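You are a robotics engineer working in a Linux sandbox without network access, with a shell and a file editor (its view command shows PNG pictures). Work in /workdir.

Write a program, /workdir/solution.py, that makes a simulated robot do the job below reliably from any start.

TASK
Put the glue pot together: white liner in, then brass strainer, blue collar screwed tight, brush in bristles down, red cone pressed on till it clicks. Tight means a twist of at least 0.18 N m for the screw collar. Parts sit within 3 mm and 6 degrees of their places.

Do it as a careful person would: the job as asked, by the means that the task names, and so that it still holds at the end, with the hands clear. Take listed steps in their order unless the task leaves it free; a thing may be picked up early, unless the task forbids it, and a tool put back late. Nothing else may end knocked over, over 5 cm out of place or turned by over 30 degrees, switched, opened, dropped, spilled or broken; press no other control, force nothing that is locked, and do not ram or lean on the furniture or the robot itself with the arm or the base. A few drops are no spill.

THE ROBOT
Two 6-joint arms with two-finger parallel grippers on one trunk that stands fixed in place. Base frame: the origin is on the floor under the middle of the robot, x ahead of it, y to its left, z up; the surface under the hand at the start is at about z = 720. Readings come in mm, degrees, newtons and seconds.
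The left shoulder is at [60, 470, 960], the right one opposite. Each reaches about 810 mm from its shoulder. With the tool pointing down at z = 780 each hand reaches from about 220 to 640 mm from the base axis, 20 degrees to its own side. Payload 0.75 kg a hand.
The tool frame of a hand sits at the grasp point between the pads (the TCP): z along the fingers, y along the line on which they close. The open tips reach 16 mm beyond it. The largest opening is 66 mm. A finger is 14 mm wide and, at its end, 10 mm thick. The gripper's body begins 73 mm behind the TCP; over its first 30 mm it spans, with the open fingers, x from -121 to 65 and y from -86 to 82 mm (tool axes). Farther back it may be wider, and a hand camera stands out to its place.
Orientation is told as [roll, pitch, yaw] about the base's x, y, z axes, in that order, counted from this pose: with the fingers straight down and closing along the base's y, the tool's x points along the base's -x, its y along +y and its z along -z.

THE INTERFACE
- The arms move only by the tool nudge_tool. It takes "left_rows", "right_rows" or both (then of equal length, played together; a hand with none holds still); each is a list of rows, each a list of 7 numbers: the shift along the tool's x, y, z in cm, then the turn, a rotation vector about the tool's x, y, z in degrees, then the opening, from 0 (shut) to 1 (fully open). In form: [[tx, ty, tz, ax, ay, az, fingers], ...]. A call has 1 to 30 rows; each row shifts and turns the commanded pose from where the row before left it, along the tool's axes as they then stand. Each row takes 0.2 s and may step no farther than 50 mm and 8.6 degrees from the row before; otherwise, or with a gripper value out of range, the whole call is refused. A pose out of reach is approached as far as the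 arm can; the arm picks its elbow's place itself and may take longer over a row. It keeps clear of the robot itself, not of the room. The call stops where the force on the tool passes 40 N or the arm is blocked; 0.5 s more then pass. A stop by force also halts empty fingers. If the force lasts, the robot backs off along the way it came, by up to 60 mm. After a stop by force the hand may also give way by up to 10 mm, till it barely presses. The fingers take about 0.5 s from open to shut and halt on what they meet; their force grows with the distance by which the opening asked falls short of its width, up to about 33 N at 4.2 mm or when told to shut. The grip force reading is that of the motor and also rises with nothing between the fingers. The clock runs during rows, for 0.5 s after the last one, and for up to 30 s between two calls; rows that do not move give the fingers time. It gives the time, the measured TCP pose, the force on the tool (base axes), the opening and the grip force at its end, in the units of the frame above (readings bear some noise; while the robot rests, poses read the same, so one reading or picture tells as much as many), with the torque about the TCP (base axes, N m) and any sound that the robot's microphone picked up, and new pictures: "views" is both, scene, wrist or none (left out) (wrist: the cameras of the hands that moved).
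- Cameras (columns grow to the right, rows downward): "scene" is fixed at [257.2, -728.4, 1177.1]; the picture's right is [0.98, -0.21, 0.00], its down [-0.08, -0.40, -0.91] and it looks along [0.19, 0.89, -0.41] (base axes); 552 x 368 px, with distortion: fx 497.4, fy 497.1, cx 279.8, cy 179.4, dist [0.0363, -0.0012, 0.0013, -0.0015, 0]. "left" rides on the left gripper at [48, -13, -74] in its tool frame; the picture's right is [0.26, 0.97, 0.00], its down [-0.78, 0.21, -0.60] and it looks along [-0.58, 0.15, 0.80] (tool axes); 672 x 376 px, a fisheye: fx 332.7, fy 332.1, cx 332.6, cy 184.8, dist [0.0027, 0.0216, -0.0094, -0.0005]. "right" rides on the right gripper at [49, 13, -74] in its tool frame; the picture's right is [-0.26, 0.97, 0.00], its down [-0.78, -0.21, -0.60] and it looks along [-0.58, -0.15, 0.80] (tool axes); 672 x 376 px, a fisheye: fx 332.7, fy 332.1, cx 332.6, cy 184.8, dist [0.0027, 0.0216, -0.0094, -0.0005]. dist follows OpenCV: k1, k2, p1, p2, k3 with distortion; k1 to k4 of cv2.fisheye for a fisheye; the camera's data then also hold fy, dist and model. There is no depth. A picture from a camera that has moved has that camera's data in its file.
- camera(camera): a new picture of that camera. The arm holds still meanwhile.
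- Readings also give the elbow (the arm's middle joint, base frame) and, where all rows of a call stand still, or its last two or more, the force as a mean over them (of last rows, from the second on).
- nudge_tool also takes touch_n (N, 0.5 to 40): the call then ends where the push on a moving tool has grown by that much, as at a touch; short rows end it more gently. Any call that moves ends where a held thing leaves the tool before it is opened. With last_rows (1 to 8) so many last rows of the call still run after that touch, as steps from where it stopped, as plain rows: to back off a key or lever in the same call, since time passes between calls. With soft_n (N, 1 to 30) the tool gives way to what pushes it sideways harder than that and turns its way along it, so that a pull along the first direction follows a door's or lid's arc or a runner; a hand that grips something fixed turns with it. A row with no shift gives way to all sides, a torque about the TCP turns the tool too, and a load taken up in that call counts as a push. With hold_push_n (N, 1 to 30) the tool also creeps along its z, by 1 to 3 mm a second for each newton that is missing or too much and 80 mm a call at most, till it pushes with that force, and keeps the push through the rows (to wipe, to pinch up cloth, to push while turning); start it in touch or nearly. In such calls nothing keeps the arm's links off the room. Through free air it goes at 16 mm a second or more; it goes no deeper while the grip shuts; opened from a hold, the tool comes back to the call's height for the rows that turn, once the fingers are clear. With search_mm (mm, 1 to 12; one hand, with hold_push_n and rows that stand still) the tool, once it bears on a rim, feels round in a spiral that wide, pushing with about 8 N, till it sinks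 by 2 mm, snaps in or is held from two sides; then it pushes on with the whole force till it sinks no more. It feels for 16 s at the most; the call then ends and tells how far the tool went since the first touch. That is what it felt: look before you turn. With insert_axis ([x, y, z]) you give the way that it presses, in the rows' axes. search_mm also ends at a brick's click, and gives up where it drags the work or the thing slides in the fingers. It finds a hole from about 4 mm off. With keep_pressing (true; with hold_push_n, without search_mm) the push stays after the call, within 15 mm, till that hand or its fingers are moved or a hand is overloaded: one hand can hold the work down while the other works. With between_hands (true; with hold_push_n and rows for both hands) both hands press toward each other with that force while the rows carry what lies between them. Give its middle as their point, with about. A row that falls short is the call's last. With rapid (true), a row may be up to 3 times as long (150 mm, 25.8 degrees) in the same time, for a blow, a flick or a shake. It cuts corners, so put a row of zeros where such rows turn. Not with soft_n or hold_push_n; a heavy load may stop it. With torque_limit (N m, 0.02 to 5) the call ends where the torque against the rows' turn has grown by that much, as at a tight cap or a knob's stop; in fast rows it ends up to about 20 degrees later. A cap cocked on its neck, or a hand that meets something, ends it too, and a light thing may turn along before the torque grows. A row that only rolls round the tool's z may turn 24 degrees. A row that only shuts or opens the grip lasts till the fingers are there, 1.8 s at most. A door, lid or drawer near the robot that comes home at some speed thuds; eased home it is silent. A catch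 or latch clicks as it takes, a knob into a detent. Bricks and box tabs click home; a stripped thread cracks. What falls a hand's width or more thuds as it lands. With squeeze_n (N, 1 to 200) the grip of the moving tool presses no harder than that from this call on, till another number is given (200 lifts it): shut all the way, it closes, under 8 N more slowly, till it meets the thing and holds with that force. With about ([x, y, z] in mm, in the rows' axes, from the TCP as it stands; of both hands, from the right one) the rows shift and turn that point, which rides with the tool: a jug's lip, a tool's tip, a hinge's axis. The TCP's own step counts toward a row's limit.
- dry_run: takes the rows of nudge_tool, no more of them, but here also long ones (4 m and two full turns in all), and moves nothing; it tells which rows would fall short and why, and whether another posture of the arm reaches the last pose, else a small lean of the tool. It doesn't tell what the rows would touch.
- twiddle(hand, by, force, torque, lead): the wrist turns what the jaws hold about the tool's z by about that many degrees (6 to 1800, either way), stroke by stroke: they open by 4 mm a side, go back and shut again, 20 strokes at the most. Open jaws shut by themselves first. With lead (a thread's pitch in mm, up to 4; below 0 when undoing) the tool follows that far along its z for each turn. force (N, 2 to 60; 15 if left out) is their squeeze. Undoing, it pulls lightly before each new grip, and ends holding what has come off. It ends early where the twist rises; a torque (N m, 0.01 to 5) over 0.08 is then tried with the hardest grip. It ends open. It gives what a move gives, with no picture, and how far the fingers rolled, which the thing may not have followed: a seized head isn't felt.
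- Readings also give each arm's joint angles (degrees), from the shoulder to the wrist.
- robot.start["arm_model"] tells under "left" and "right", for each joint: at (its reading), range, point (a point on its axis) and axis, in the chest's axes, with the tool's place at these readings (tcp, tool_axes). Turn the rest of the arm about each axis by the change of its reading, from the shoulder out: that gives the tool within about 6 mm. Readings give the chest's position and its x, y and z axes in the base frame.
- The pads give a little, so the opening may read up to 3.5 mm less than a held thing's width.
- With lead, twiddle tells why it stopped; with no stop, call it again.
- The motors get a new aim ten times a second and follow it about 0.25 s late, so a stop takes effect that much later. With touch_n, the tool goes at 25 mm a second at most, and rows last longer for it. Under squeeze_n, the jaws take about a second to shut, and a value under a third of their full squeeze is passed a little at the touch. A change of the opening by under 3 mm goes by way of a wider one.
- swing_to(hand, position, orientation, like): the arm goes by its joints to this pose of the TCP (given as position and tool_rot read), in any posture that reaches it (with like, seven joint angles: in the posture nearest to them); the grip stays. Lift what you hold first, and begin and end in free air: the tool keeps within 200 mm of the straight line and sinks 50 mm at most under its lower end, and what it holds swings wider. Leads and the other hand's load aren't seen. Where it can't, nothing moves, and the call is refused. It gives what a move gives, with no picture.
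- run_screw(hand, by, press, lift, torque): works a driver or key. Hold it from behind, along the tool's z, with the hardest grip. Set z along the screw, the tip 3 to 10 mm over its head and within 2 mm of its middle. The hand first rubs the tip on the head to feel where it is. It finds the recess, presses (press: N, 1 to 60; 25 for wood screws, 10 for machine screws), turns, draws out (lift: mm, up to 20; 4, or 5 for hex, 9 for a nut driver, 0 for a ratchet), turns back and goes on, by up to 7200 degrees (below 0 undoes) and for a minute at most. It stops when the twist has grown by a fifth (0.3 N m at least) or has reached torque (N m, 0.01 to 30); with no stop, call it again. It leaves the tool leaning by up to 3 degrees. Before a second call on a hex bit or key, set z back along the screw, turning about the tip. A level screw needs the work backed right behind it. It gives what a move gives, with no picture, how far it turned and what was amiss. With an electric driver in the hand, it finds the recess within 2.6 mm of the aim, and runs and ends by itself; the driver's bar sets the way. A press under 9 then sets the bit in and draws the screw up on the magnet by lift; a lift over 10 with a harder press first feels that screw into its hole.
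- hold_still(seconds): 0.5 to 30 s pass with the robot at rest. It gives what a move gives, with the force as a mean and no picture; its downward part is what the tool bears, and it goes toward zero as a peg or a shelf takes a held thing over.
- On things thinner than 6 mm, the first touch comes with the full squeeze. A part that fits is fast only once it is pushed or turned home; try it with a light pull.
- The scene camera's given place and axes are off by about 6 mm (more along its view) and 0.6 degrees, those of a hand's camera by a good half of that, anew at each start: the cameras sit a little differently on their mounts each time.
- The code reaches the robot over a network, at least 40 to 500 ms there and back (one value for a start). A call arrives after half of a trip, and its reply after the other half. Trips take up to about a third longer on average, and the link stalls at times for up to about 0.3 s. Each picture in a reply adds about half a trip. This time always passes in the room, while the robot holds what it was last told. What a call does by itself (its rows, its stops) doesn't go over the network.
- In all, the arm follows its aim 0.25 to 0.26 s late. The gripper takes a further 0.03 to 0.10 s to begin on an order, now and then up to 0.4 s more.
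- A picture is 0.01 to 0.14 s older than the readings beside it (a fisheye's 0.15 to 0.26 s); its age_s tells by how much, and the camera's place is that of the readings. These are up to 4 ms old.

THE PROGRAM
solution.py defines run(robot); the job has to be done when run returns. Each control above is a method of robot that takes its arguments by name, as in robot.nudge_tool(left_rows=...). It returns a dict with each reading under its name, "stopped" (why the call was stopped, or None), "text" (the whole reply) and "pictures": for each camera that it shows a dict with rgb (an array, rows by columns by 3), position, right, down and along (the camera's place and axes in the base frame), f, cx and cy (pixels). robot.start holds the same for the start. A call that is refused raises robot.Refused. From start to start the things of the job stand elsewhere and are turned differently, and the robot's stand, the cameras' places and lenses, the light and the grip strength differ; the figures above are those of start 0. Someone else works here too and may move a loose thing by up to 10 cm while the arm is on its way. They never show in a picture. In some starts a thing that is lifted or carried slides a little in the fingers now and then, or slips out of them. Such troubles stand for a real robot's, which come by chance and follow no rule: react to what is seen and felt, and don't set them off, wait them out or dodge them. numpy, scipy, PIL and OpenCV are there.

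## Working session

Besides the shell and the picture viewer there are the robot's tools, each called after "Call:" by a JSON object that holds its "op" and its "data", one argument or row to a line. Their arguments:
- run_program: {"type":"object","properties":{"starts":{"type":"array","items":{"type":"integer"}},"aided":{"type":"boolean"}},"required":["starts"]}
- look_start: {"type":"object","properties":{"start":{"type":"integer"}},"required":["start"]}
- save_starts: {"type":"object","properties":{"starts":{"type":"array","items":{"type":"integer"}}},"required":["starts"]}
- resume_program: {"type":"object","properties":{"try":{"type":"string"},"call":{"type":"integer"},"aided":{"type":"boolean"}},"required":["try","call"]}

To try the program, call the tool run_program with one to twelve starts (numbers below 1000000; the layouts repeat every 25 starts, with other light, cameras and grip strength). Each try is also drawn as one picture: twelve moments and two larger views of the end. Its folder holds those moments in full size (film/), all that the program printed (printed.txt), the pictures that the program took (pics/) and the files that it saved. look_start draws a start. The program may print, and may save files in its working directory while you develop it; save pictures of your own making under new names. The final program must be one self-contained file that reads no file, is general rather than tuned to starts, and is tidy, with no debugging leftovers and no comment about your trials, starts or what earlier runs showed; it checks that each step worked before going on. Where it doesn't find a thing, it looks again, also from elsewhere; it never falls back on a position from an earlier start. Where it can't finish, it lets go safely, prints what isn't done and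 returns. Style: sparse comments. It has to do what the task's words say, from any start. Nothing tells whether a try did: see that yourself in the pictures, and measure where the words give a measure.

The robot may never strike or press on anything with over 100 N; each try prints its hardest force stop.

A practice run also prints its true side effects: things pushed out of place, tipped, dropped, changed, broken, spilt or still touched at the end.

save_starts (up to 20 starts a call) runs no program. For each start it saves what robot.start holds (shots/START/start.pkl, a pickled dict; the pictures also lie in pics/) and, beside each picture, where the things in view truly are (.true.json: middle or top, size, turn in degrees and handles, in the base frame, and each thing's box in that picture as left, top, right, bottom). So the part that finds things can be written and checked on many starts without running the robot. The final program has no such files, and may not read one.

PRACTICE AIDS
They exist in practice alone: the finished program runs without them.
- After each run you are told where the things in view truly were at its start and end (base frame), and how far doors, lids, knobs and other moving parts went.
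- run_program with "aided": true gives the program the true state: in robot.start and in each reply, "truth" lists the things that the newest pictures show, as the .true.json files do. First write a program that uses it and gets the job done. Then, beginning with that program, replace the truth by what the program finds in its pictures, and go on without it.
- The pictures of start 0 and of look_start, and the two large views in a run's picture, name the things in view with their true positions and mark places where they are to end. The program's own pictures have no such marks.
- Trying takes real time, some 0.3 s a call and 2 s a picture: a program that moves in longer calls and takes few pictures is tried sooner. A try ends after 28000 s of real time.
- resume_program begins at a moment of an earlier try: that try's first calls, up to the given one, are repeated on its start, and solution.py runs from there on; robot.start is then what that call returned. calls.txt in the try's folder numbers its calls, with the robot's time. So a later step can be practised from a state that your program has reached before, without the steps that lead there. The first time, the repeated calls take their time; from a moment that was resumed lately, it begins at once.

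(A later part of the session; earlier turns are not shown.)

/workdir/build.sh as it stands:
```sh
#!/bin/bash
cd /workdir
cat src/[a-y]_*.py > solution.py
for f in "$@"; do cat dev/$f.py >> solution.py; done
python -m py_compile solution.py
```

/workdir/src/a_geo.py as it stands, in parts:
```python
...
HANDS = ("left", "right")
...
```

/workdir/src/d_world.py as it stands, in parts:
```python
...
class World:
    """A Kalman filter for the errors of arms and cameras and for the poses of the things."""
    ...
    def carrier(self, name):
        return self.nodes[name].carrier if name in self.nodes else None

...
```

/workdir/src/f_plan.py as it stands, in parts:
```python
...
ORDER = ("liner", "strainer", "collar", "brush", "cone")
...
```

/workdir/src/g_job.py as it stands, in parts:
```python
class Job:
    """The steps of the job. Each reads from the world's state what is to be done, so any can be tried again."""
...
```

```bash
cd /workdir && cat > dev/z_blind.py <<'EOF'


def _experiment(robot):
    todo, state = set(ORDER), {'blind': None}
    locate, insert, put_down = World.locate, Job.insert, Job.put_down

    def my_locate(self, view, name, wanted):
        return None if name == state['blind'] and self.carrier(name) in HANDS else locate(self, view, name, wanted)

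    def my_insert(self, name, *a):
        if name in todo:
            todo.discard(name); state['blind'] = name
        return insert(self, name, *a)

    def my_put_down(self, name, *a):
        try:
            return put_down(self, name, *a)
        finally:
            state['blind'] = None
    World.locate, Job.insert, Job.put_down = my_locate, my_insert, my_put_down
    _run(robot)
EOF
./build.sh z_dev z_blind && cat dev/sm.py
```

```text
# sm.py BATCH: one line for each run of a batch
import sys,glob,re,pickle
import numpy as np
N={'liner':772,'strainer':781,'screw collar':810,'pot brush':809,'cone cap':849}
for d in sorted(glob.glob(f'/workdir/runs/{sys.argv[1]}_*'),key=lambda d:int(d.split('start')[1])):
    t=open(d+'/debug.txt').read();L=pickle.load(open(d+'/log.pkl','rb'));last={};pot=None
    for _,_,r in L:
        tr={x['name']:x for x in r.get('truth') or []}
        pot=tr.get('glue pot',pot)
        for n in N:
            if n in tr and pot:last[n]=(round(np.hypot(*np.subtract(tr[n]['centre'],pot['centre'])[:2])),round(tr[n]['centre'][2]-N[n]),tr[n]['tilt'])
    steps=[' '.join(s.split()[:2]) for s in re.findall(r'STEP (.*)',t)]
    odd=[s for s in steps if s.split()[0] in('find','put_down','slide_pot','push_home')]+[f'{s}x{steps.count(s)}' for s in set(steps) if s.split()[0] in('pick','insert') and steps.count(s)>1]
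    tz=[float(x) for x in re.findall(r'hold_p=8 p.*?Tz(\S+)',t)]
    F=max(np.linalg.norm(r[h+'_wrist_force']) for _,_,r in L for h in('left','right'))
    print(d.split('/')[-1][4:],len(L),'strokes',sum(s.startswith('stroke') for s in steps),'Tz',tz[-3:],'F',round(F),'search',t.count('search='),'uns',t.count('UNSETTLE'),'heard',re.findall(r'heard: (\w+)',t),'off',{k[:9]:v for k,v in last.items() if v[0]>1 or abs(v[1])>1 or v[2]>1},odd)
```

Call:
{"op": "run_program", "data": {
  "starts": [86,87,88],
  "aided": true
}}

```text
start 86: the program ran to its end; ended at 923 s after 265 calls; force stops 0; side effects: none; picture: runs/035_start86/film.png
truly, at the start (base frame, mm): glue pot middle [379.0, -77.0, 759.0], turned -100.0 degrees; liner middle [459.0, 164.0, 755.0], turned 119.0 degrees; strainer middle [453.0, 51.0, 755.0], turned 101.0 degrees; pot brush middle [503.0, -78.0, 785.0], turned 73.0 degrees; screw collar middle [384.0, -217.0, 740.0], turned -94.0 degrees; cone cap middle [506.0, -253.0, 748.0], turned 42.0 degrees; brush holder middle [498.0, -56.0, 749.0], turned -99.0 degrees; gluer switch middle [632.0, 205.0, 831.0], turned to -45.0 degrees (shut -45.0, open 45.0)
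truly, at the end (base frame, mm): glue pot middle [379.0, -77.0, 759.0], turned -100.0 degrees; screw collar middle [379.0, -77.0, 810.0], turned -103.0 degrees; cone cap middle [379.0, -77.0, 849.0], turned 71.0 degrees; heater switch middle [632.0, 376.0, 831.0], turned to -45.0 degrees (shut -45.0, open 45.0); belt speed dial middle [632.0, 319.0, 831.0], turned to -45.0 degrees (shut -45.0, open 45.0); temperature dial middle [632.0, 433.0, 831.0], turned to 0.0 degrees (shut -45.0, open 45.0); belt switch middle [632.0, 262.0, 831.0], turned to -45.0 degrees (shut -45.0, open 45.0); gluer switch middle [632.0, 205.0, 831.0], turned to -45.0 degrees (shut -45.0, open 45.0); brush holder middle [498.0, -56.0, 749.0], turned -99.0 degrees
truly, parts that move: gluer switch turns from -45 (shut) to 45 (open) degrees: -45 at the start, -45 to -45 on the way, -45 at the end; belt speed dial turns from -45 (shut) to 45 (open) degrees: -45 at the start, -45 to -45 on the way, -45 at the end; belt switch turns from -45 (shut) to 45 (open) degrees: -45 at the start, -45 to -45 on the way, -45 at the end; heater switch turns from -45 (shut) to 45 (open) degrees: -45 at the start, -45 to -45 on the way, -45 at the end; temperature dial turns from -45 (shut) to 45 (open) degrees: 0 at the start, 0 to 0 on the way, 0 at the end
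With the liner: the liner does not show in the hand.
With the strainer: the strainer has moved.
With the strainer: the strainer does not show in the hand.
With the collar: the collar does not show in the hand.
With the brush: the brush does not show in the hand.
With the cone: the cone does not show in the hand.
The glue pot is put together.
real 869 cpu 204 calls 265

start 87: the program ran to its end; ended at 853 s after 282 calls; force stops 0; side effects: none; picture: runs/035_start87/film.png
truly, at the start (base frame, mm): glue pot middle [467.0, -6.0, 759.0], turned -106.0 degrees; liner middle [481.0, 158.0, 755.0], turned -24.0 degrees; strainer middle [583.0, 196.0, 755.0], turned 139.0 degrees; pot brush middle [600.0, -32.0, 777.0], turned 35.0 degrees; screw collar middle [472.0, -217.0, 740.0], turned 86.0 degrees; cone cap middle [581.0, -179.0, 748.0], turned -62.0 degrees; brush holder middle [605.0, 8.0, 749.0], turned -95.0 degrees; gluer switch middle [682.0, 255.0, 831.0], turned to -45.0 degrees (shut -45.0, open 45.0)
truly, at the end (base frame, mm): glue pot middle [445.0, -25.0, 759.0], turned -110.0 degrees; screw collar middle [445.0, -25.0, 810.0], turned 94.0 degrees; cone cap middle [445.0, -25.0, 849.0], turned -42.0 degrees; belt speed dial middle [682.0, 369.0, 831.0], turned to -45.0 degrees (shut -45.0, open 45.0); heater switch middle [682.0, 426.0, 831.0], turned to -45.0 degrees (shut -45.0, open 45.0); belt switch middle [682.0, 312.0, 831.0], turned to -45.0 degrees (shut -45.0, open 45.0); temperature dial middle [682.0, 483.0, 831.0], turned to 0.0 degrees (shut -45.0, open 45.0); gluer switch middle [682.0, 255.0, 831.0], turned to -45.0 degrees (shut -45.0, open 45.0)
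truly, parts that move: gluer switch turns from -45 (shut) to 45 (open) degrees: -45 at the start, -45 to -45 on the way, -45 at the end; belt switch turns from -45 (shut) to 45 (open) degrees: -45 at the start, -45 to -45 on the way, -45 at the end; belt speed dial turns from -45 (shut) to 45 (open) degrees: -45 at the start, -45 to -45 on the way, -45 at the end; heater switch turns from -45 (shut) to 45 (open) degrees: -45 at the start, -45 to -45 on the way, -45 at the end; temperature dial turns from -45 (shut) to 45 (open) degrees: 0 at the start, 0 to 0 on the way, 0 at the end
With the liner: the liner does not show in the hand.
With the strainer: the strainer does not show in the hand.
With the collar: the collar does not show in the hand.
With the brush: the brush does not show in the hand.
With the cone: the cone does not show in the hand.
The glue pot is put together.
real 863 cpu 205 calls 282

start 88: the program ran to its end; ended at 1278 s after 379 calls; force stops 0; side effects: none; picture: runs/035_start88/film.png
truly, at the start (base frame, mm): glue pot middle [476.0, 47.0, 759.0], turned -94.0 degrees; liner middle [436.0, 242.0, 755.0], turned -155.0 degrees; strainer middle [584.0, 164.0, 755.0], turned -106.0 degrees; pot brush middle [472.0, 154.0, 777.0], turned 0.0 degrees; screw collar middle [431.0, -171.0, 740.0], turned -91.0 degrees; cone cap middle [586.0, -199.0, 748.0], turned -96.0 degrees; brush holder middle [592.0, 40.0, 749.0], turned -90.0 degrees
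truly, at the end (base frame, mm): glue pot middle [470.0, 52.0, 759.0], turned -94.0 degrees; screw collar middle [470.0, 52.0, 810.0], turned 66.0 degrees; cone cap middle [470.0, 52.0, 850.0], turned -94.0 degrees; belt switch middle [682.0, 362.0, 831.0], turned to -45.0 degrees (shut -45.0, open 45.0); belt speed dial middle [682.0, 419.0, 831.0], turned to -45.0 degrees (shut -45.0, open 45.0); gluer switch middle [682.0, 305.0, 831.0], turned to -45.0 degrees (shut -45.0, open 45.0); heater switch middle [682.0, 476.0, 831.0], turned to -45.0 degrees (shut -45.0, open 45.0); temperature dial middle [682.0, 533.0, 831.0], turned to 0.0 degrees (shut -45.0, open 45.0)
truly, parts that move: gluer switch turns from -45 (shut) to 45 (open) degrees: -45 at the start, -45 to -45 on the way, -45 at the end; belt switch turns from -45 (shut) to 45 (open) degrees: -45 at the start, -45 to -45 on the way, -45 at the end; belt speed dial turns from -45 (shut) to 45 (open) degrees: -45 at the start, -45 to -45 on the way, -45 at the end; heater switch turns from -45 (shut) to 45 (open) degrees: -45 at the start, -45 to -45 on the way, -45 at the end; temperature dial turns from -45 (shut) to 45 (open) degrees: 0 at the start, 0 to 0 on the way, 0 at the end
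With the liner: the liner does not show in the hand.
With the strainer: the strainer does not show in the hand.
With the collar: the collar does not show in the hand.
With the collar: the right hand cannot reach that far.
With the brush: the brush does not show in the hand.
With the cone: the cone does not show in the hand.
With the cone: stopped in row 3 (right hand): the held thing left the tool; the commanded pose is now the measured one.
With the cone: the cone has moved.
With the cone: the fingers have missed the cone.
With the cone: the fingers have missed the cone.
With the cone: the cone has moved.
With the cone: the cone has moved.
With the cone: the cone has moved.
With the cone: the cone has moved.
Giving up: the cone does not get into its place.
Not done: cone.
real 1441 cpu 524 calls 379
```

```bash
cd /workdir && python dev/sm.py 035; grep -n "PLAN cone" runs/035_start88/debug.txt | head -3; n=$(grep -n "cone does not show in the hand" runs/035_start88/debug.txt | head -1 | cut -d: -f1); tail -n +$n runs/035_start88/debug.txt | cut -c1-300 | head -150
```

```text
start86 266 strokes 4 Tz [0.16, 0.35, 0.44] F 16 search 0 uns 0 heard ['snap'] off {} ['put_down liner', 'find liner', 'put_down strainer', 'find strainer', 'put_down collar', 'find collar', 'put_down brush', 'find brush', 'put_down cone', 'find cone', 'pick collarx2', 'insert collarx2', 'pick conex2', 'insert conex2', 'insert brushx2', 'pick linerx2', 'insert strainerx2', 'pick strainerx3', 'pick brushx2', 'insert linerx2']
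start87 283 strokes 4 Tz [0.06, 0.37, 0.42] F 23 search 0 uns 0 heard ['snap'] off {} ['put_down liner', 'find liner', 'put_down strainer', 'find strainer', 'slide_pot', 'put_down collar', 'find collar', 'put_down brush', 'find brush', 'put_down cone', 'find cone', 'push_home cone', 'pick collarx2', 'insert collarx2', 'pick conex2', 'insert conex2', 'insert brushx2', 'pick linerx2', 'insert strainerx2', 'pick strainerx2', 'pick brushx2', 'insert linerx2']
start88 380 strokes 4 Tz [0.36, 0.18, 0.41] F 23 search 1 uns 2 heard [] off {} ['put_down liner', 'find liner', 'put_down strainer', 'find strainer', 'slide_pot', 'put_down collar', 'find collar', 'put_down collar', 'put_down brush', 'find brush', 'put_down cone', 'find cone', 'find cone', 'pick collarx3', 'insert collarx3', 'pick conex9', 'insert conex2', 'insert brushx3', 'pick linerx2', 'insert strainerx2', 'pick strainerx2', 'pick brushx3', 'insert linerx2']
577:PLAN cone right grasp (35, None) cost 49 heading 60
617:PLAN cone right grasp (35, None) cost 47 heading 70
667:PLAN cone right grasp (110, None) cost 95 heading 25
With the cone: the cone does not show in the hand.
STEP put_down cone right
#301 t927.3 nudge r n24  p[545.5 -64.1 792.3] F[1.8 1.7 3. ] Tz0.15 op40.0/31.9 
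    see #302 r:pot(274,0.61,2.9)
        pot*[469.2  56.3 719.3][-0.  -0.3] T[ 0.8 -4.1  1.2]t0y-94 | bru?[469.7  56.1 750.1][-0.2 -0.3] at[ 0.5 -0.1 30.8] T[ 0.5 -3.8  2.1]t0y-6 | con?[540.  -59.1 766.1][0.3 0.1] in[15.5 -0.8 18. ][-32.8   0.2 -47. ] T[-0.2 -5.9  1.9]t1y-89
#303 t935.5 nudge r n29 hold_p=4 p[545.2 -64.7 744.8] F[-6.6 -5.   8. ] Tz0.1 op40.0/31.3 
#304 t937.6 nudge r n2  p[545.4 -64.7 744.8] F[-3.1 -1.6  0.6] Tz-0.14 op62.3/0.1 
#305 t940.7 nudge r n12  p[545.1 -64.9 816.2] F[ 0.9  0.5 -4.7] Tz-0.14 op62.3/0.1 
    see #306 r:pot(219,0.72,0.9) r:col(25,1.00,2.1) r:con(110,0.91,1.8) r:hol(216,0.84,2.4)
        pot*[469.3  56.3 719.2][-0.  -0.3] T[ 0.8 -4.1  1.3]t0y-94 | bru?[469.7  56.1 750.1][-0.2 -0.3] at[ 0.5 -0.  30.9] T[ 0.5 -3.8  2.2]t0y-6 | con*[539.4 -60.2 718.7][-0.  -0.1] T[-0.4 -4.7  1.3]t0y-89
STEP find cone
    see #307 STRAY1.5 r:con(107,0.90,1.5) l:pot(115,0.75,0.9) l:col(100,0.85,1.7) l:bru(48,0.94,1.9) l:con(25,0.70,2.5) l:hol(88,0.89,1.3) r:pot(218,0.73,0.9) r:col(27,1.00,1.8) r:con(107,0.90,1.5) r:hol(216,0.82,1.9) s:pot(73,0.92,1.3) s:con(44,1.00,1.3) s:hol(41,0.98,1.8)
        pot*[469.2  56.3 719.2][-0.  -0.3] T[ 0.8 -4.1  1.3]t0y-94 | bru*[469.7  56.1 750.1][-0.2 -0.3] at[ 0.5 -0.1 30.9] T[ 0.5 -3.8  2.2]t0y-6 | con*[539.5 -60.2 718.6][ 0.  -0.1] T[-0.5 -4.7  1.4]t0y-89
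PLAN cone right grasp (35, None) cost 47 heading 70
STEP pick cone right
#308 t962.7 nudge r n12  p[ 526.3 -107.   817.3] F[2.1 1.3 1.3] Tz0.16 op62.3/0.0 
    see #309 STRAY1.4 r:con(152,0.98,1.4) r:pot(231,0.68,2.3) r:con(152,0.97,1.2) r:hol(159,0.69,1.0)
        pot*[469.2  56.3 719.2][-0.  -0.3] T[ 0.8 -4.2  1.3]t0y-94 | bru?[469.7  56.1 750.1][-0.2 -0.3] at[ 0.5 -0.1 30.9] T[ 0.5 -3.8  2.2]t0y-6 | con*[539.5 -60.4 718.6][-0.  -0.1] T[-0.5 -4.6  1.4]t0y-89
#310 t976.0 nudge r n13  p[545.9 -68.9 801. ] F[1.3 0.1 2.9] Tz0.14 op62.3/0.1 
    miss [1.6 0.2 0.4]
#311 t978.5 nudge r n9  p[544.5 -68.5 800.3] F[ 0.9 -0.7  3.7] Tz0.18 op62.3/0.1 
    miss [0.5 0.4 0.2]
    see #312 STRAY1.6 r:con(138,0.94,1.6) r:pot(249,0.60,1.6) r:con(138,0.93,1.2) r:hol(200,0.75,1.1)
        pot*[469.1  56.4 719.2][-0.  -0.3] T[ 0.9 -4.2  1.3]t0y-94 | bru?[469.7  56.2 750.1][-0.2 -0.3] at[ 0.6 -0.1 30.9] T[ 0.5 -3.9  2.2]t0y-6 | con*[539.5 -60.4 718.6][ 0.  -0.1] T[-0.5 -4.5  1.4]t0y-89
    miss [0.3 0.9 0.2]
#313 t989.0 nudge r n12  p[546.5 -68.3 746.3] F[-5.8 -2.9  4. ] Tz0.17 op62.3/0.1 
    see #314 STRAY2.3 r:con(274,0.83,2.3) r:pot(88,0.89,5.0) r:con(274,0.83,1.9) r:hol(83,0.67,3.2)
        pot*[469.2  56.4 719.2][-0.  -0.3] T[ 0.8 -4.2  1.3]t0y-94 | bru?[469.8  56.2 750. ][-0.2 -0.3] at[ 0.5 -0.1 30.9] T[ 0.4 -3.9  2.2]t0y-6 | con*[539.6 -60.3 718.6][ 0. -0.] T[-0.6 -4.6  1.4]t0y-89
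    miss [2.1 2.4 0.8]
    miss [2.1 2.4 0.8]
#315 t997.8 nudge r n2  p[547.8 -67.8 746.3] F[ 0.2 -0.2  2.4] Tz0.17 op40.2/33.2 
#316 t999.6 nudge r n6  p[546.  -69.6 771.4] F[ 9.8  4.9 -4.9] Tz-0.15 op40.2/32.8 
    see #317 r:con(278,0.72,3.3) r:pot(224,0.71,2.3)
        pot*[469.2  56.4 719.1][-0.  -0.3] T[ 0.8 -4.2  1.4]t0y-94 | bru?[469.8  56.2 750. ][-0.2 -0.3] at[ 0.5 -0.1 30.9] T[ 0.4 -3.9  2.3]t0y-6 | con*[540.5 -63.4 745.1][ 0.7 -0.2] in[15.4 -0.5 19.6][-33.3  -0.8 -46.6] T[ 0.2 -4.5  0.9]t1y-90
  STATE 317
STEP insert cone right
#318 t1006.3 nudge r n23  p[474.1  50.3 913.8] F[-0.1 -1.1  2.2] Tz0.03 op39.8/31.2 
    see #319 r:con(278,0.87,15.9) r:bru(43,0.82,2.0) r:hol(142,0.88,1.1) l:con(46,0.96,3.5) l:pot(114,0.75,1.0) l:col(100,0.84,1.5) l:bru(47,0.88,1.0) l:hol(88,0.87,1.3)
        pot*[469.2  56.4 719. ][-0.  -0.3] T[ 0.9 -4.3  1.5]t0y-94 | bru*[469.6  56.2 750. ][-0.2 -0.3] at[ 0.5 -0.1 31. ] T[ 0.5 -4.   2.2]t0y-6 | con*[468.4  58.2 885.6][-5.8 -6.4] in[17.  -0.7 23.6][-25.9  -0.3 -51.1] pot[ -0.8   1.8 166.6] T[ 1.4 -4.1  1.8]t8y-115
#320 t1012.5 nudge r n16  p[475.7  49.7 896.9] F[ 0.4 -0.8  1.8] Tz0.02 op39.8/31.2 
    miss [2.  1.1 0.4]
    see #321 r:con(277,0.84,0.3) r:col(85,0.73,4.5) r:bru(61,1.00,1.5) r:hol(179,0.88,1.7) l:con(44,1.00,2.8) l:pot(113,0.71,1.1) l:col(100,0.85,3.3) l:bru(36,0.99,2.1) l:hol(88,0.85,1.9)
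        pot*[469.2  56.5 719. ][-0.  -0.3] T[ 0.9 -4.3  1.5]t0y-94 | bru*[469.7  56.2 750.1][-0.2 -0.2] at[ 0.5 -0.1 31.1] T[ 0.5 -4.   2.2]t0y-6 | con*[468.   54.1 868.8][ 0.5 -0.1] in[17.  -0.7 23.7][-26.   -0.4 -51.1] pot[ -1.2  -2.4 149.9] T[ 1.8 -4.1  2.2]t1y-115
    miss [2.  1.2 0.6]
#322 t1015.6 nudge r n5  p[478.2  50.5 879.7] F[-2.  -3.9  2.1] Tz0.01 op33.3/32.3 
#323 t1018.0 nudge r n9  p[477.6  51.9 863.1] F[4.3 4.9 6.6] Tz0.01 op33.3/31.7 
    miss [1.2 2.4 0.5]
#324 t1020.9 nudge r n11  p[479.1  51.8 863.3] F[6.3 6.8 8.6] Tz0.08 op33.2/31.7 
    miss [2.4 2.7 0.2]
#325 t1023.5 nudge r n10  p[475.9  51.5 862.6] F[ 7.4  7.8 10.6] Tz0.0 op33.2/31.5 
    miss [0.9 2.  0.5]
    see #326 r:con(286,0.82,32.1) r:col(98,0.85,2.2) r:hol(173,0.88,1.9) l:con(39,1.00,2.4) l:pot(114,0.72,0.6) l:col(90,0.86,1.9) l:hol(88,0.85,1.5)
        pot*[469.1  56.4 719. ][-0.  -0.3] T[ 1.  -4.3  1.5]t0y-94 | bru?[469.5  56.2 750.1][-0.2 -0.2] at[ 0.5 -0.1 31.1] T[-1.3 -7.   2.2]t3y-6 | con*[464.   50.8 830.9][-1.6  0.1] in[25.4 -0.9 23.9][-25.8   0.9 -51.2] pot[ -5.1  -5.6 111.9] T[ 0.8 -3.9  2.1]t1y-100
    miss [7.2 2.  1.6]
#327 t1029.1 nudge r n12  p[481.   55.4 859.9] F[2.5 3.6 3.4] Tz0.02 op33.2/30.7 
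    miss [1.8 4.8 0.9]
#328 t1030.3 nudge r n10  p[482.1  54.7 868. ] F[5.9 6.7 2. ] Tz0.04 op0.0/26.3 ['stopped in row 3 (right hand): the held thing left the tool; the commanded pose is now the measured one']
With the cone: stopped in row 3 (right hand): the held thing left the tool; the commanded pose is now the measured one.
#329 t1037.3 nudge r n25  p[482.1  54.6 867.7] F[ 0.5  1.5 -0.8] Tz-0.02 op65.9/0.0 
#330 t1039.4 nudge r n7  p[481.9  55.4 908.4] F[-12.  -13.8  -2.2] Tz-0.03 op65.9/0.0 
STEP find cone
    see #331 l:con(48,0.82,0.1) l:pot(114,0.72,1.5) l:col(99,0.71,2.1) l:hol(88,0.85,1.9) r:hol(176,0.91,1.2) s:pot(121,0.91,1.5) s:col(78,0.72,1.2) s:hol(81,0.92,0.5)
        pot*[468.9  56.5 718.9][-0.  -0.3] T[ 1.1 -4.3  1.6]t0y-94 | bru?[469.4  56.2 750. ][-0.2 -0.2] at[ 0.5 -0.1 31.1] | con*[ 541.1 -201.   741.8][50.9 23.4] T[-95.9 241.6 114. ]t0y-94
PLAN cone right grasp (110, None) cost 95 heading 25
STEP pick cone right
#332 t1075.5 nudge r n23  p[ 548.8 -203.   803.9] F[2.2 0.4 3.3] Tz-0.01 op62.0/0.0 
    see #333 r:pot(73,0.76,3.6)
        pot*[468.9  56.5 718.9][-0.  -0.3] T[ 1.1 -4.3  1.6]t0y-94 | bru?[469.4  56.2 750. ][-0.2 -0.2] at[ 0.5 -0.1 31.1] | con?[ 541.  -201.   741.8][50.9 23.4] T[-95.9 241.6 114. ]t0y-94
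    see #334 STRAY132.9 l:con(47,0.83,1.4) l:pot(114,0.73,1.0) l:col(100,0.69,1.5) l:con(47,0.85,1.3) l:hol(88,0.88,1.8) r:pot(73,0.73,3.2)
        pot*[468.8  56.5 718.9][-0.  -0.3] T[ 1.3 -4.3  1.6]t0y-94 | bru?[469.3  56.2 750. ][-0.2 -0.2] at[ 0.5 -0.1 31.1] | con*[ 569.6 -121.2  742.3][-53.3 -17.9] T[-73.6 182.  113.1]t0y-94
With the cone: the cone has moved.
PLAN cone right grasp (-45, None) cost 76 heading 19
STEP pick cone right
#335 t1088.5 nudge r n29  p[ 501.8 -155.8  806.8] F[-3.6 -4.4  4.7] Tz0.06 op62.0/0.0 
    see #336 r:col(29,0.99,2.4) r:hol(171,0.81,2.3)
        pot?[468.8  56.4 718.8][-0.  -0.3] T[ 1.2 -4.2  1.7]t0y-94 | bru?[469.4  56.1 749.9][-0.2 -0.2] at[ 0.5 -0.1 31.1] | con?[ 569.6 -121.2  742.2][-53.3 -17.9] T[-73.6 181.9 113.2]t0y-94
    see #337 STRAY1.2 l:con(47,0.87,1.2) l:pot(114,0.73,0.8) l:col(100,0.70,1.4) l:con(49,0.84,0.9) l:hol(88,0.85,1.5) r:col(29,0.93,1.9) r:hol(171,0.79,1.2) s:pot(62,0.91,1.1) s:col(74,0.74,1.1) s:hol(81,0.93,0.2)
        pot*[468.7  56.5 718.7][-0.  -0.3] T[ 1.3 -4.3  1.8]t0y-94 | bru?[469.2  56.2 749.8][-0.2 -0.2] at[ 0.5 -0.1 31.1] | con*[ 570.2 -123.2  742.3][-53.3 -18. ] T[-74.2 184.  113. ]t0y-94
#338 t1098.1 nudge r n13  p[ 556.5 -142.6  781.9] F[-3.5 -3.3  4.1] Tz0.09 op62.0/0.2 
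    miss [0.9 1.  0.4]
    see #339 r:hol(208,0.82,2.0)
        pot?[468.7  56.5 718.7][-0.  -0.3] T[ 1.3 -4.3  1.8]t0y-94 | bru?[469.3  56.2 749.8][-0.2 -0.2] at[ 0.5 -0.1 31.1] | con?[ 570.3 -123.2  742.3][-53.3 -18. ] T[-74.2 184.  113. ]t0y-94
    see #340 STRAY1.0 l:con(43,0.86,1.0) l:pot(114,0.72,0.7) l:col(100,0.69,1.3) l:con(42,0.86,1.0) l:hol(88,0.86,1.4) r:hol(208,0.81,1.6) s:hol(81,0.91,0.4)
        pot*[468.7  56.5 718.7][-0.  -0.3] T[ 1.3 -4.3  1.8]t0y-94 | bru?[469.2  56.3 749.7][-0.2 -0.2] at[ 0.5 -0.1 31.1] | con*[ 570.1 -122.5  742.5][-53.3 -18. ] T[-74.  183.3 112.8]t0y-94
    miss [1.3 1.2 0.3]
#341 t1105.9 nudge r n9  p[ 556.9 -141.9  740.5] F[-4.8 -3.6  5.2] Tz0.03 op62.0/0.0 
    see #342 r:hol(115,0.87,4.2)
        pot?[468.7  56.5 718.6][-0.  -0.3] T[ 1.3 -4.3  1.9]t0y-94 | bru?[469.2  56.2 749.7][-0.2 -0.2] at[ 0.5 -0.1 31.1] | con?[ 570.  -122.6  742.4][-53.3 -18. ] T[-74.  183.4 112.8]t0y-94
    see #343 STRAY0.3 l:con(42,0.93,0.3) l:pot(114,0.71,0.7) l:col(100,0.70,1.1) l:con(42,0.93,0.1) l:hol(88,0.85,1.5) r:hol(116,0.89,3.9) s:hol(81,0.92,0.3)
        pot*[468.6  56.5 718.5][-0.  -0.3] T[ 1.4 -4.3  2. ]t0y-94 | bru?[469.1  56.2 749.6][-0.2 -0.2] at[ 0.5 -0.1 31.1] | con*[ 570.  -122.5  742.4][-53.3 -18. ] T[-73.9 183.3 112.9]t0y-94
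    miss [1.2 0.5 0.4]
    miss [1.2 0.5 0.4]
#344 t1113.3 nudge r n2  p[ 559.  -140.4  742.3] F[-2.9 -2.6  2.5] Tz0.01 op0.3/24.9 
#345 t1115.1 nudge r n2  p[ 559.1 -140.2  742.4] F[ 0.  -0.1  0. ] Tz-0.04 op61.7/0.1 
With the cone: the fingers have missed the cone.
#346 t1117.7 nudge r n9  p[ 556.2 -143.   793.2] F[ 5.3  5.7 -6.5] Tz-0.1 op61.7/0.1 
PLAN cone right grasp (-45, None) cost 75 heading 19
STEP pick cone right
#347 t1120.9 nudge r n9  p[ 502.1 -159.6  801.2] F[ 5.9  5.1 -5.3] Tz0.06 op61.7/0.0 
    see #348 r:pot(62,0.83,1.2) r:hol(171,0.81,1.3)
        pot*[468.7  56.4 718.6][-0.  -0.3] T[ 1.3 -4.2  1.9]t0y-94 | bru?[469.2  56.1 749.6][-0.2 -0.2] at[ 0.5 -0.1 31.1] | con?[ 570.  -122.5  742.4][-53.3 -18. ] T[-74.  183.3 112.9]t0y-94
    see #349 STRAY1.2 l:con(49,0.83,1.2) l:pot(114,0.71,0.7) l:col(100,0.71,1.2) l:con(48,0.85,0.9) l:hol(88,0.85,1.4) r:pot(59,0.88,4.9) r:hol(171,0.80,1.5) s:pot(66,0.90,1.1) s:col(67,0.73,0.9) s:hol(81,0.93,0.1)
        pot*[468.6  56.4 718.7][-0.  -0.3] T[ 1.4 -4.2  1.8]t0y-94 | bru?[469.1  56.2 749.7][-0.2 -0.2] at[ 0.5 -0.1 31.1] | con*[ 569.7 -121.4  742.8][-53.3 -18. ] T[-73.6 182.2 112.5]t0y-94
#350 t1129.4 nudge r n13  p[ 556.8 -139.   785.1] F[-4.9 -5.1  4.8] Tz0.11 op61.7/0.0 
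    miss [1.9 1.5 0.2]
#351 t1132.0 nudge r n10  p[ 557.2 -141.2  784.5] F[-4.6 -4.6  3.2] Tz0.1 op61.7/0.0 
    miss [0.6 0.8 0.2]
    see #352 r:hol(208,0.84,1.9)
        pot?[468.6  56.5 718.7][-0.  -0.3] T[ 1.4 -4.3  1.8]t0y-94 | bru?[469.1  56.2 749.7][-0.2 -0.2] at[ 0.5 -0.1 31.1] | con?[ 569.7 -121.3  742.7][-53.3 -18. ] T[-73.7 182.1 112.5]t0y-94
    see #353 STRAY1.3 l:con(41,0.90,1.3) l:pot(114,0.72,0.6) l:col(99,0.73,1.2) l:con(41,0.87,1.0) l:hol(88,0.85,1.5) r:hol(208,0.83,1.7) s:hol(81,0.91,0.4)
        pot*[468.6  56.5 718.6][-0.  -0.3] T[ 1.4 -4.3  1.9]t0y-94 | bru?[469.1  56.3 749.7][-0.2 -0.2] at[ 0.5 -0.1 31.1] | con*[ 569.5 -120.9  743. ][-53.3 -18. ] T[-73.5 181.7 112.3]t0y-94
    miss [0.9 0.9 0.1]
#354 t1139.1 nudge r n9  p[ 557.7 -141.   742.2] F[-4.2 -3.8  4.9] Tz0.09 op61.7/0.1 
    see #355 r:hol(117,0.84,3.8)
        pot?[468.6  56.5 718.6][-0.  -0.3] T[ 1.4 -4.3  1.9]t0y-94 | bru?[469.1  56.2 749.6][-0.2 -0.2] at[ 0.5 -0.1 31.1] | con?[ 569.5 -120.9  742.9][-53.3 -18. ] T[-73.5 181.7 112.4]t0y-94
    see #356 STRAY0.3 l:con(42,0.93,0.3) l:pot(114,0.72,0.6) l:col(99,0.71,1.0) l:con(42,0.93,0.2) l:hol(88,0.85,1.4) r:hol(119,0.84,3.4) s:hol(81,0.92,0.2)
        pot*[468.5  56.5 718.6][-0.  -0.3] T[ 1.5 -4.3  1.9]t0y-94 | bru?[469.1  56.3 749.6][-0.2 -0.2] at[ 0.5 -0.1 31.1] | con*[ 569.5 -121.   742.9][-53.3 -18. ] T[-73.5 181.8 112.4]t0y-94
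    miss [1.4 0.4 0.3]
    miss [1.4 0.4 0.3]
#357 t1146.3 nudge r n2  p[ 559.1 -138.5  744.1] F[-1.3  0.   2. ] Tz-0.15 op0.1/26.3 
#358 t1147.9 nudge r n2  p[ 559.  -138.4  743.9] F[-2.2 -2.8  3.1] Tz0.1 op62.0/0.0 
With the cone: the fingers have missed the cone.
#359 t1150.3 nudge r n9  p[ 555.4 -139.   793.7] F[ 4.6  4.6 -5.6] Tz-0.14 op62.0/0.0 
PLAN cone right grasp (-45, None) cost 75 heading 19
STEP pick cone right
#360 t1153.6 nudge r n9  p[ 502.7 -160.7  803.7] F[ 6.1  3.5 -5.6] Tz0.12 op62.0/0.0 
    see #361 r:pot(59,0.79,1.1) r:hol(171,0.80,1.0)
        pot*[468.6  56.5 718.6][-0.  -0.3] T[ 1.4 -4.3  1.9]t0y-94 | bru?[469.1  56.2 749.6][-0.2 -0.2] at[ 0.5 -0.1 31.1] | con?[ 569.5 -120.9  742.9][-53.3 -18. ] T[-73.5 181.8 112.4]t0y-94
    see #362 STRAY0.9 l:con(48,0.85,0.9) l:pot(114,0.72,0.6) l:col(100,0.70,1.0) l:con(48,0.85,0.9) l:hol(88,0.86,1.4) r:pot(58,0.82,3.6) r:hol(171,0.78,1.8) s:pot(63,0.92,1.3) s:col(69,0.73,1.0) s:hol(81,0.91,0.3)
        pot*[468.6  56.5 718.7][-0.  -0.3] T[ 1.4 -4.3  1.8]t0y-94 | bru?[469.1  56.2 749.7][-0.2 -0.2] at[ 0.5 -0.1 31. ] | con*[ 569.3 -120.4  743.2][-53.3 -18. ] T[-73.3 181.2 112.1]t0y-94
#363 t1162.0 nudge r n13  p[ 555.9 -139.4  785. ] F[-3.8 -4.8  4.6] Tz0.1 op62.0/0.0 
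    miss [0.8 0.9 0.3]
    see #364 r:hol(208,0.83,1.9)
        pot?[468.6  56.5 718.7][-0.  -0.3] T[ 1.4 -4.3  1.8]t0y-94 | bru?[469.1  56.3 749.7][-0.2 -0.2] at[ 0.5 -0.1 31. ] | con?[ 569.4 -120.3  743.2][-53.3 -18. ] T[-73.3 181.2 112.1]t0y-94
    see #365 STRAY170.2 l:con(40,0.88,1.4) l:pot(114,0.73,0.6) l:col(98,0.71,1.0) l:con(41,0.89,1.2) l:hol(88,0.85,1.3) r:hol(208,0.84,1.6) s:hol(81,0.91,0.3)
        pot*[468.6  56.6 718.7][-0.  -0.3] T[ 1.4 -4.4  1.8]t0y-94 | bru?[469.1  56.3 749.7][-0.2 -0.2] at[ 0.5 -0.1 31. ] | con*[ 514.9 -140.8  742. ][51.4 22.9] T[-70.  181.6 113.2]t0y-94
With the cone: the cone has moved.
PLAN cone right grasp (110, None) cost 96 heading 24
STEP pick cone right
#366 t1200.6 nudge r n28  p[ 522.  -148.1  803. ] F[-3.8 -2.9  2.8] Tz-0.01 op62.0/0.1 
    see #367 r:pot(133,0.91,6.6) STRAY6.6 r:pot(133,0.91,6.3)
        pot?[468.6  56.6 718.7][-0.  -0.3] T[ 1.4 -4.4  1.8]t0y-94 | bru?[469.1  56.3 749.7][-0.2 -0.2] at[ 0.5 -0.1 31. ] | con?[ 514.9 -140.8  742. ][51.4 22.9] T[-70.  181.6 113.2]t0y-94
    see #368 UNSETTLE STRAY70.4 l:con(43,0.81,0.9) l:hol(87,0.83,2.6) r:pot(133,0.92,2.8) s:hol(63,0.90,1.5)
        pot*[461.9  44.1 718.6][-0.  -0.3] T[8.1 8.1 1.9]t0y-94 | bru?[462.4  43.8 749.6][-0.2 -0.2] at[ 0.5 -0.1 31. ] | con*[ 568.8 -112.8  741.9][-53.2 -17.8] T[-72.8 173.5 113.7]t0y-94
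With the cone: the cone has moved.
PLAN cone right grasp (-45, None) cost 79 heading 19
STEP pick cone right
#369 t1215.7 nudge r n29  p[ 507.1 -151.2  802.6] F[-3.5 -4.3  3.8] Tz0.04 op62.0/0.1 
    see #370 r:hol(160,0.83,3.7)
        pot?[476.3  39.1 718.6][-0.  -0.3] T[-6.3 13.1  1.9]t0y-94 | bru?[476.8  38.8 749.7][-0.2 -0.2] at[ 0.5 -0.1 31. ] | con?[ 568.  -105.7  741.9][-53.2 -18.1] T[-72.  166.5 113.6]t0y-94
```

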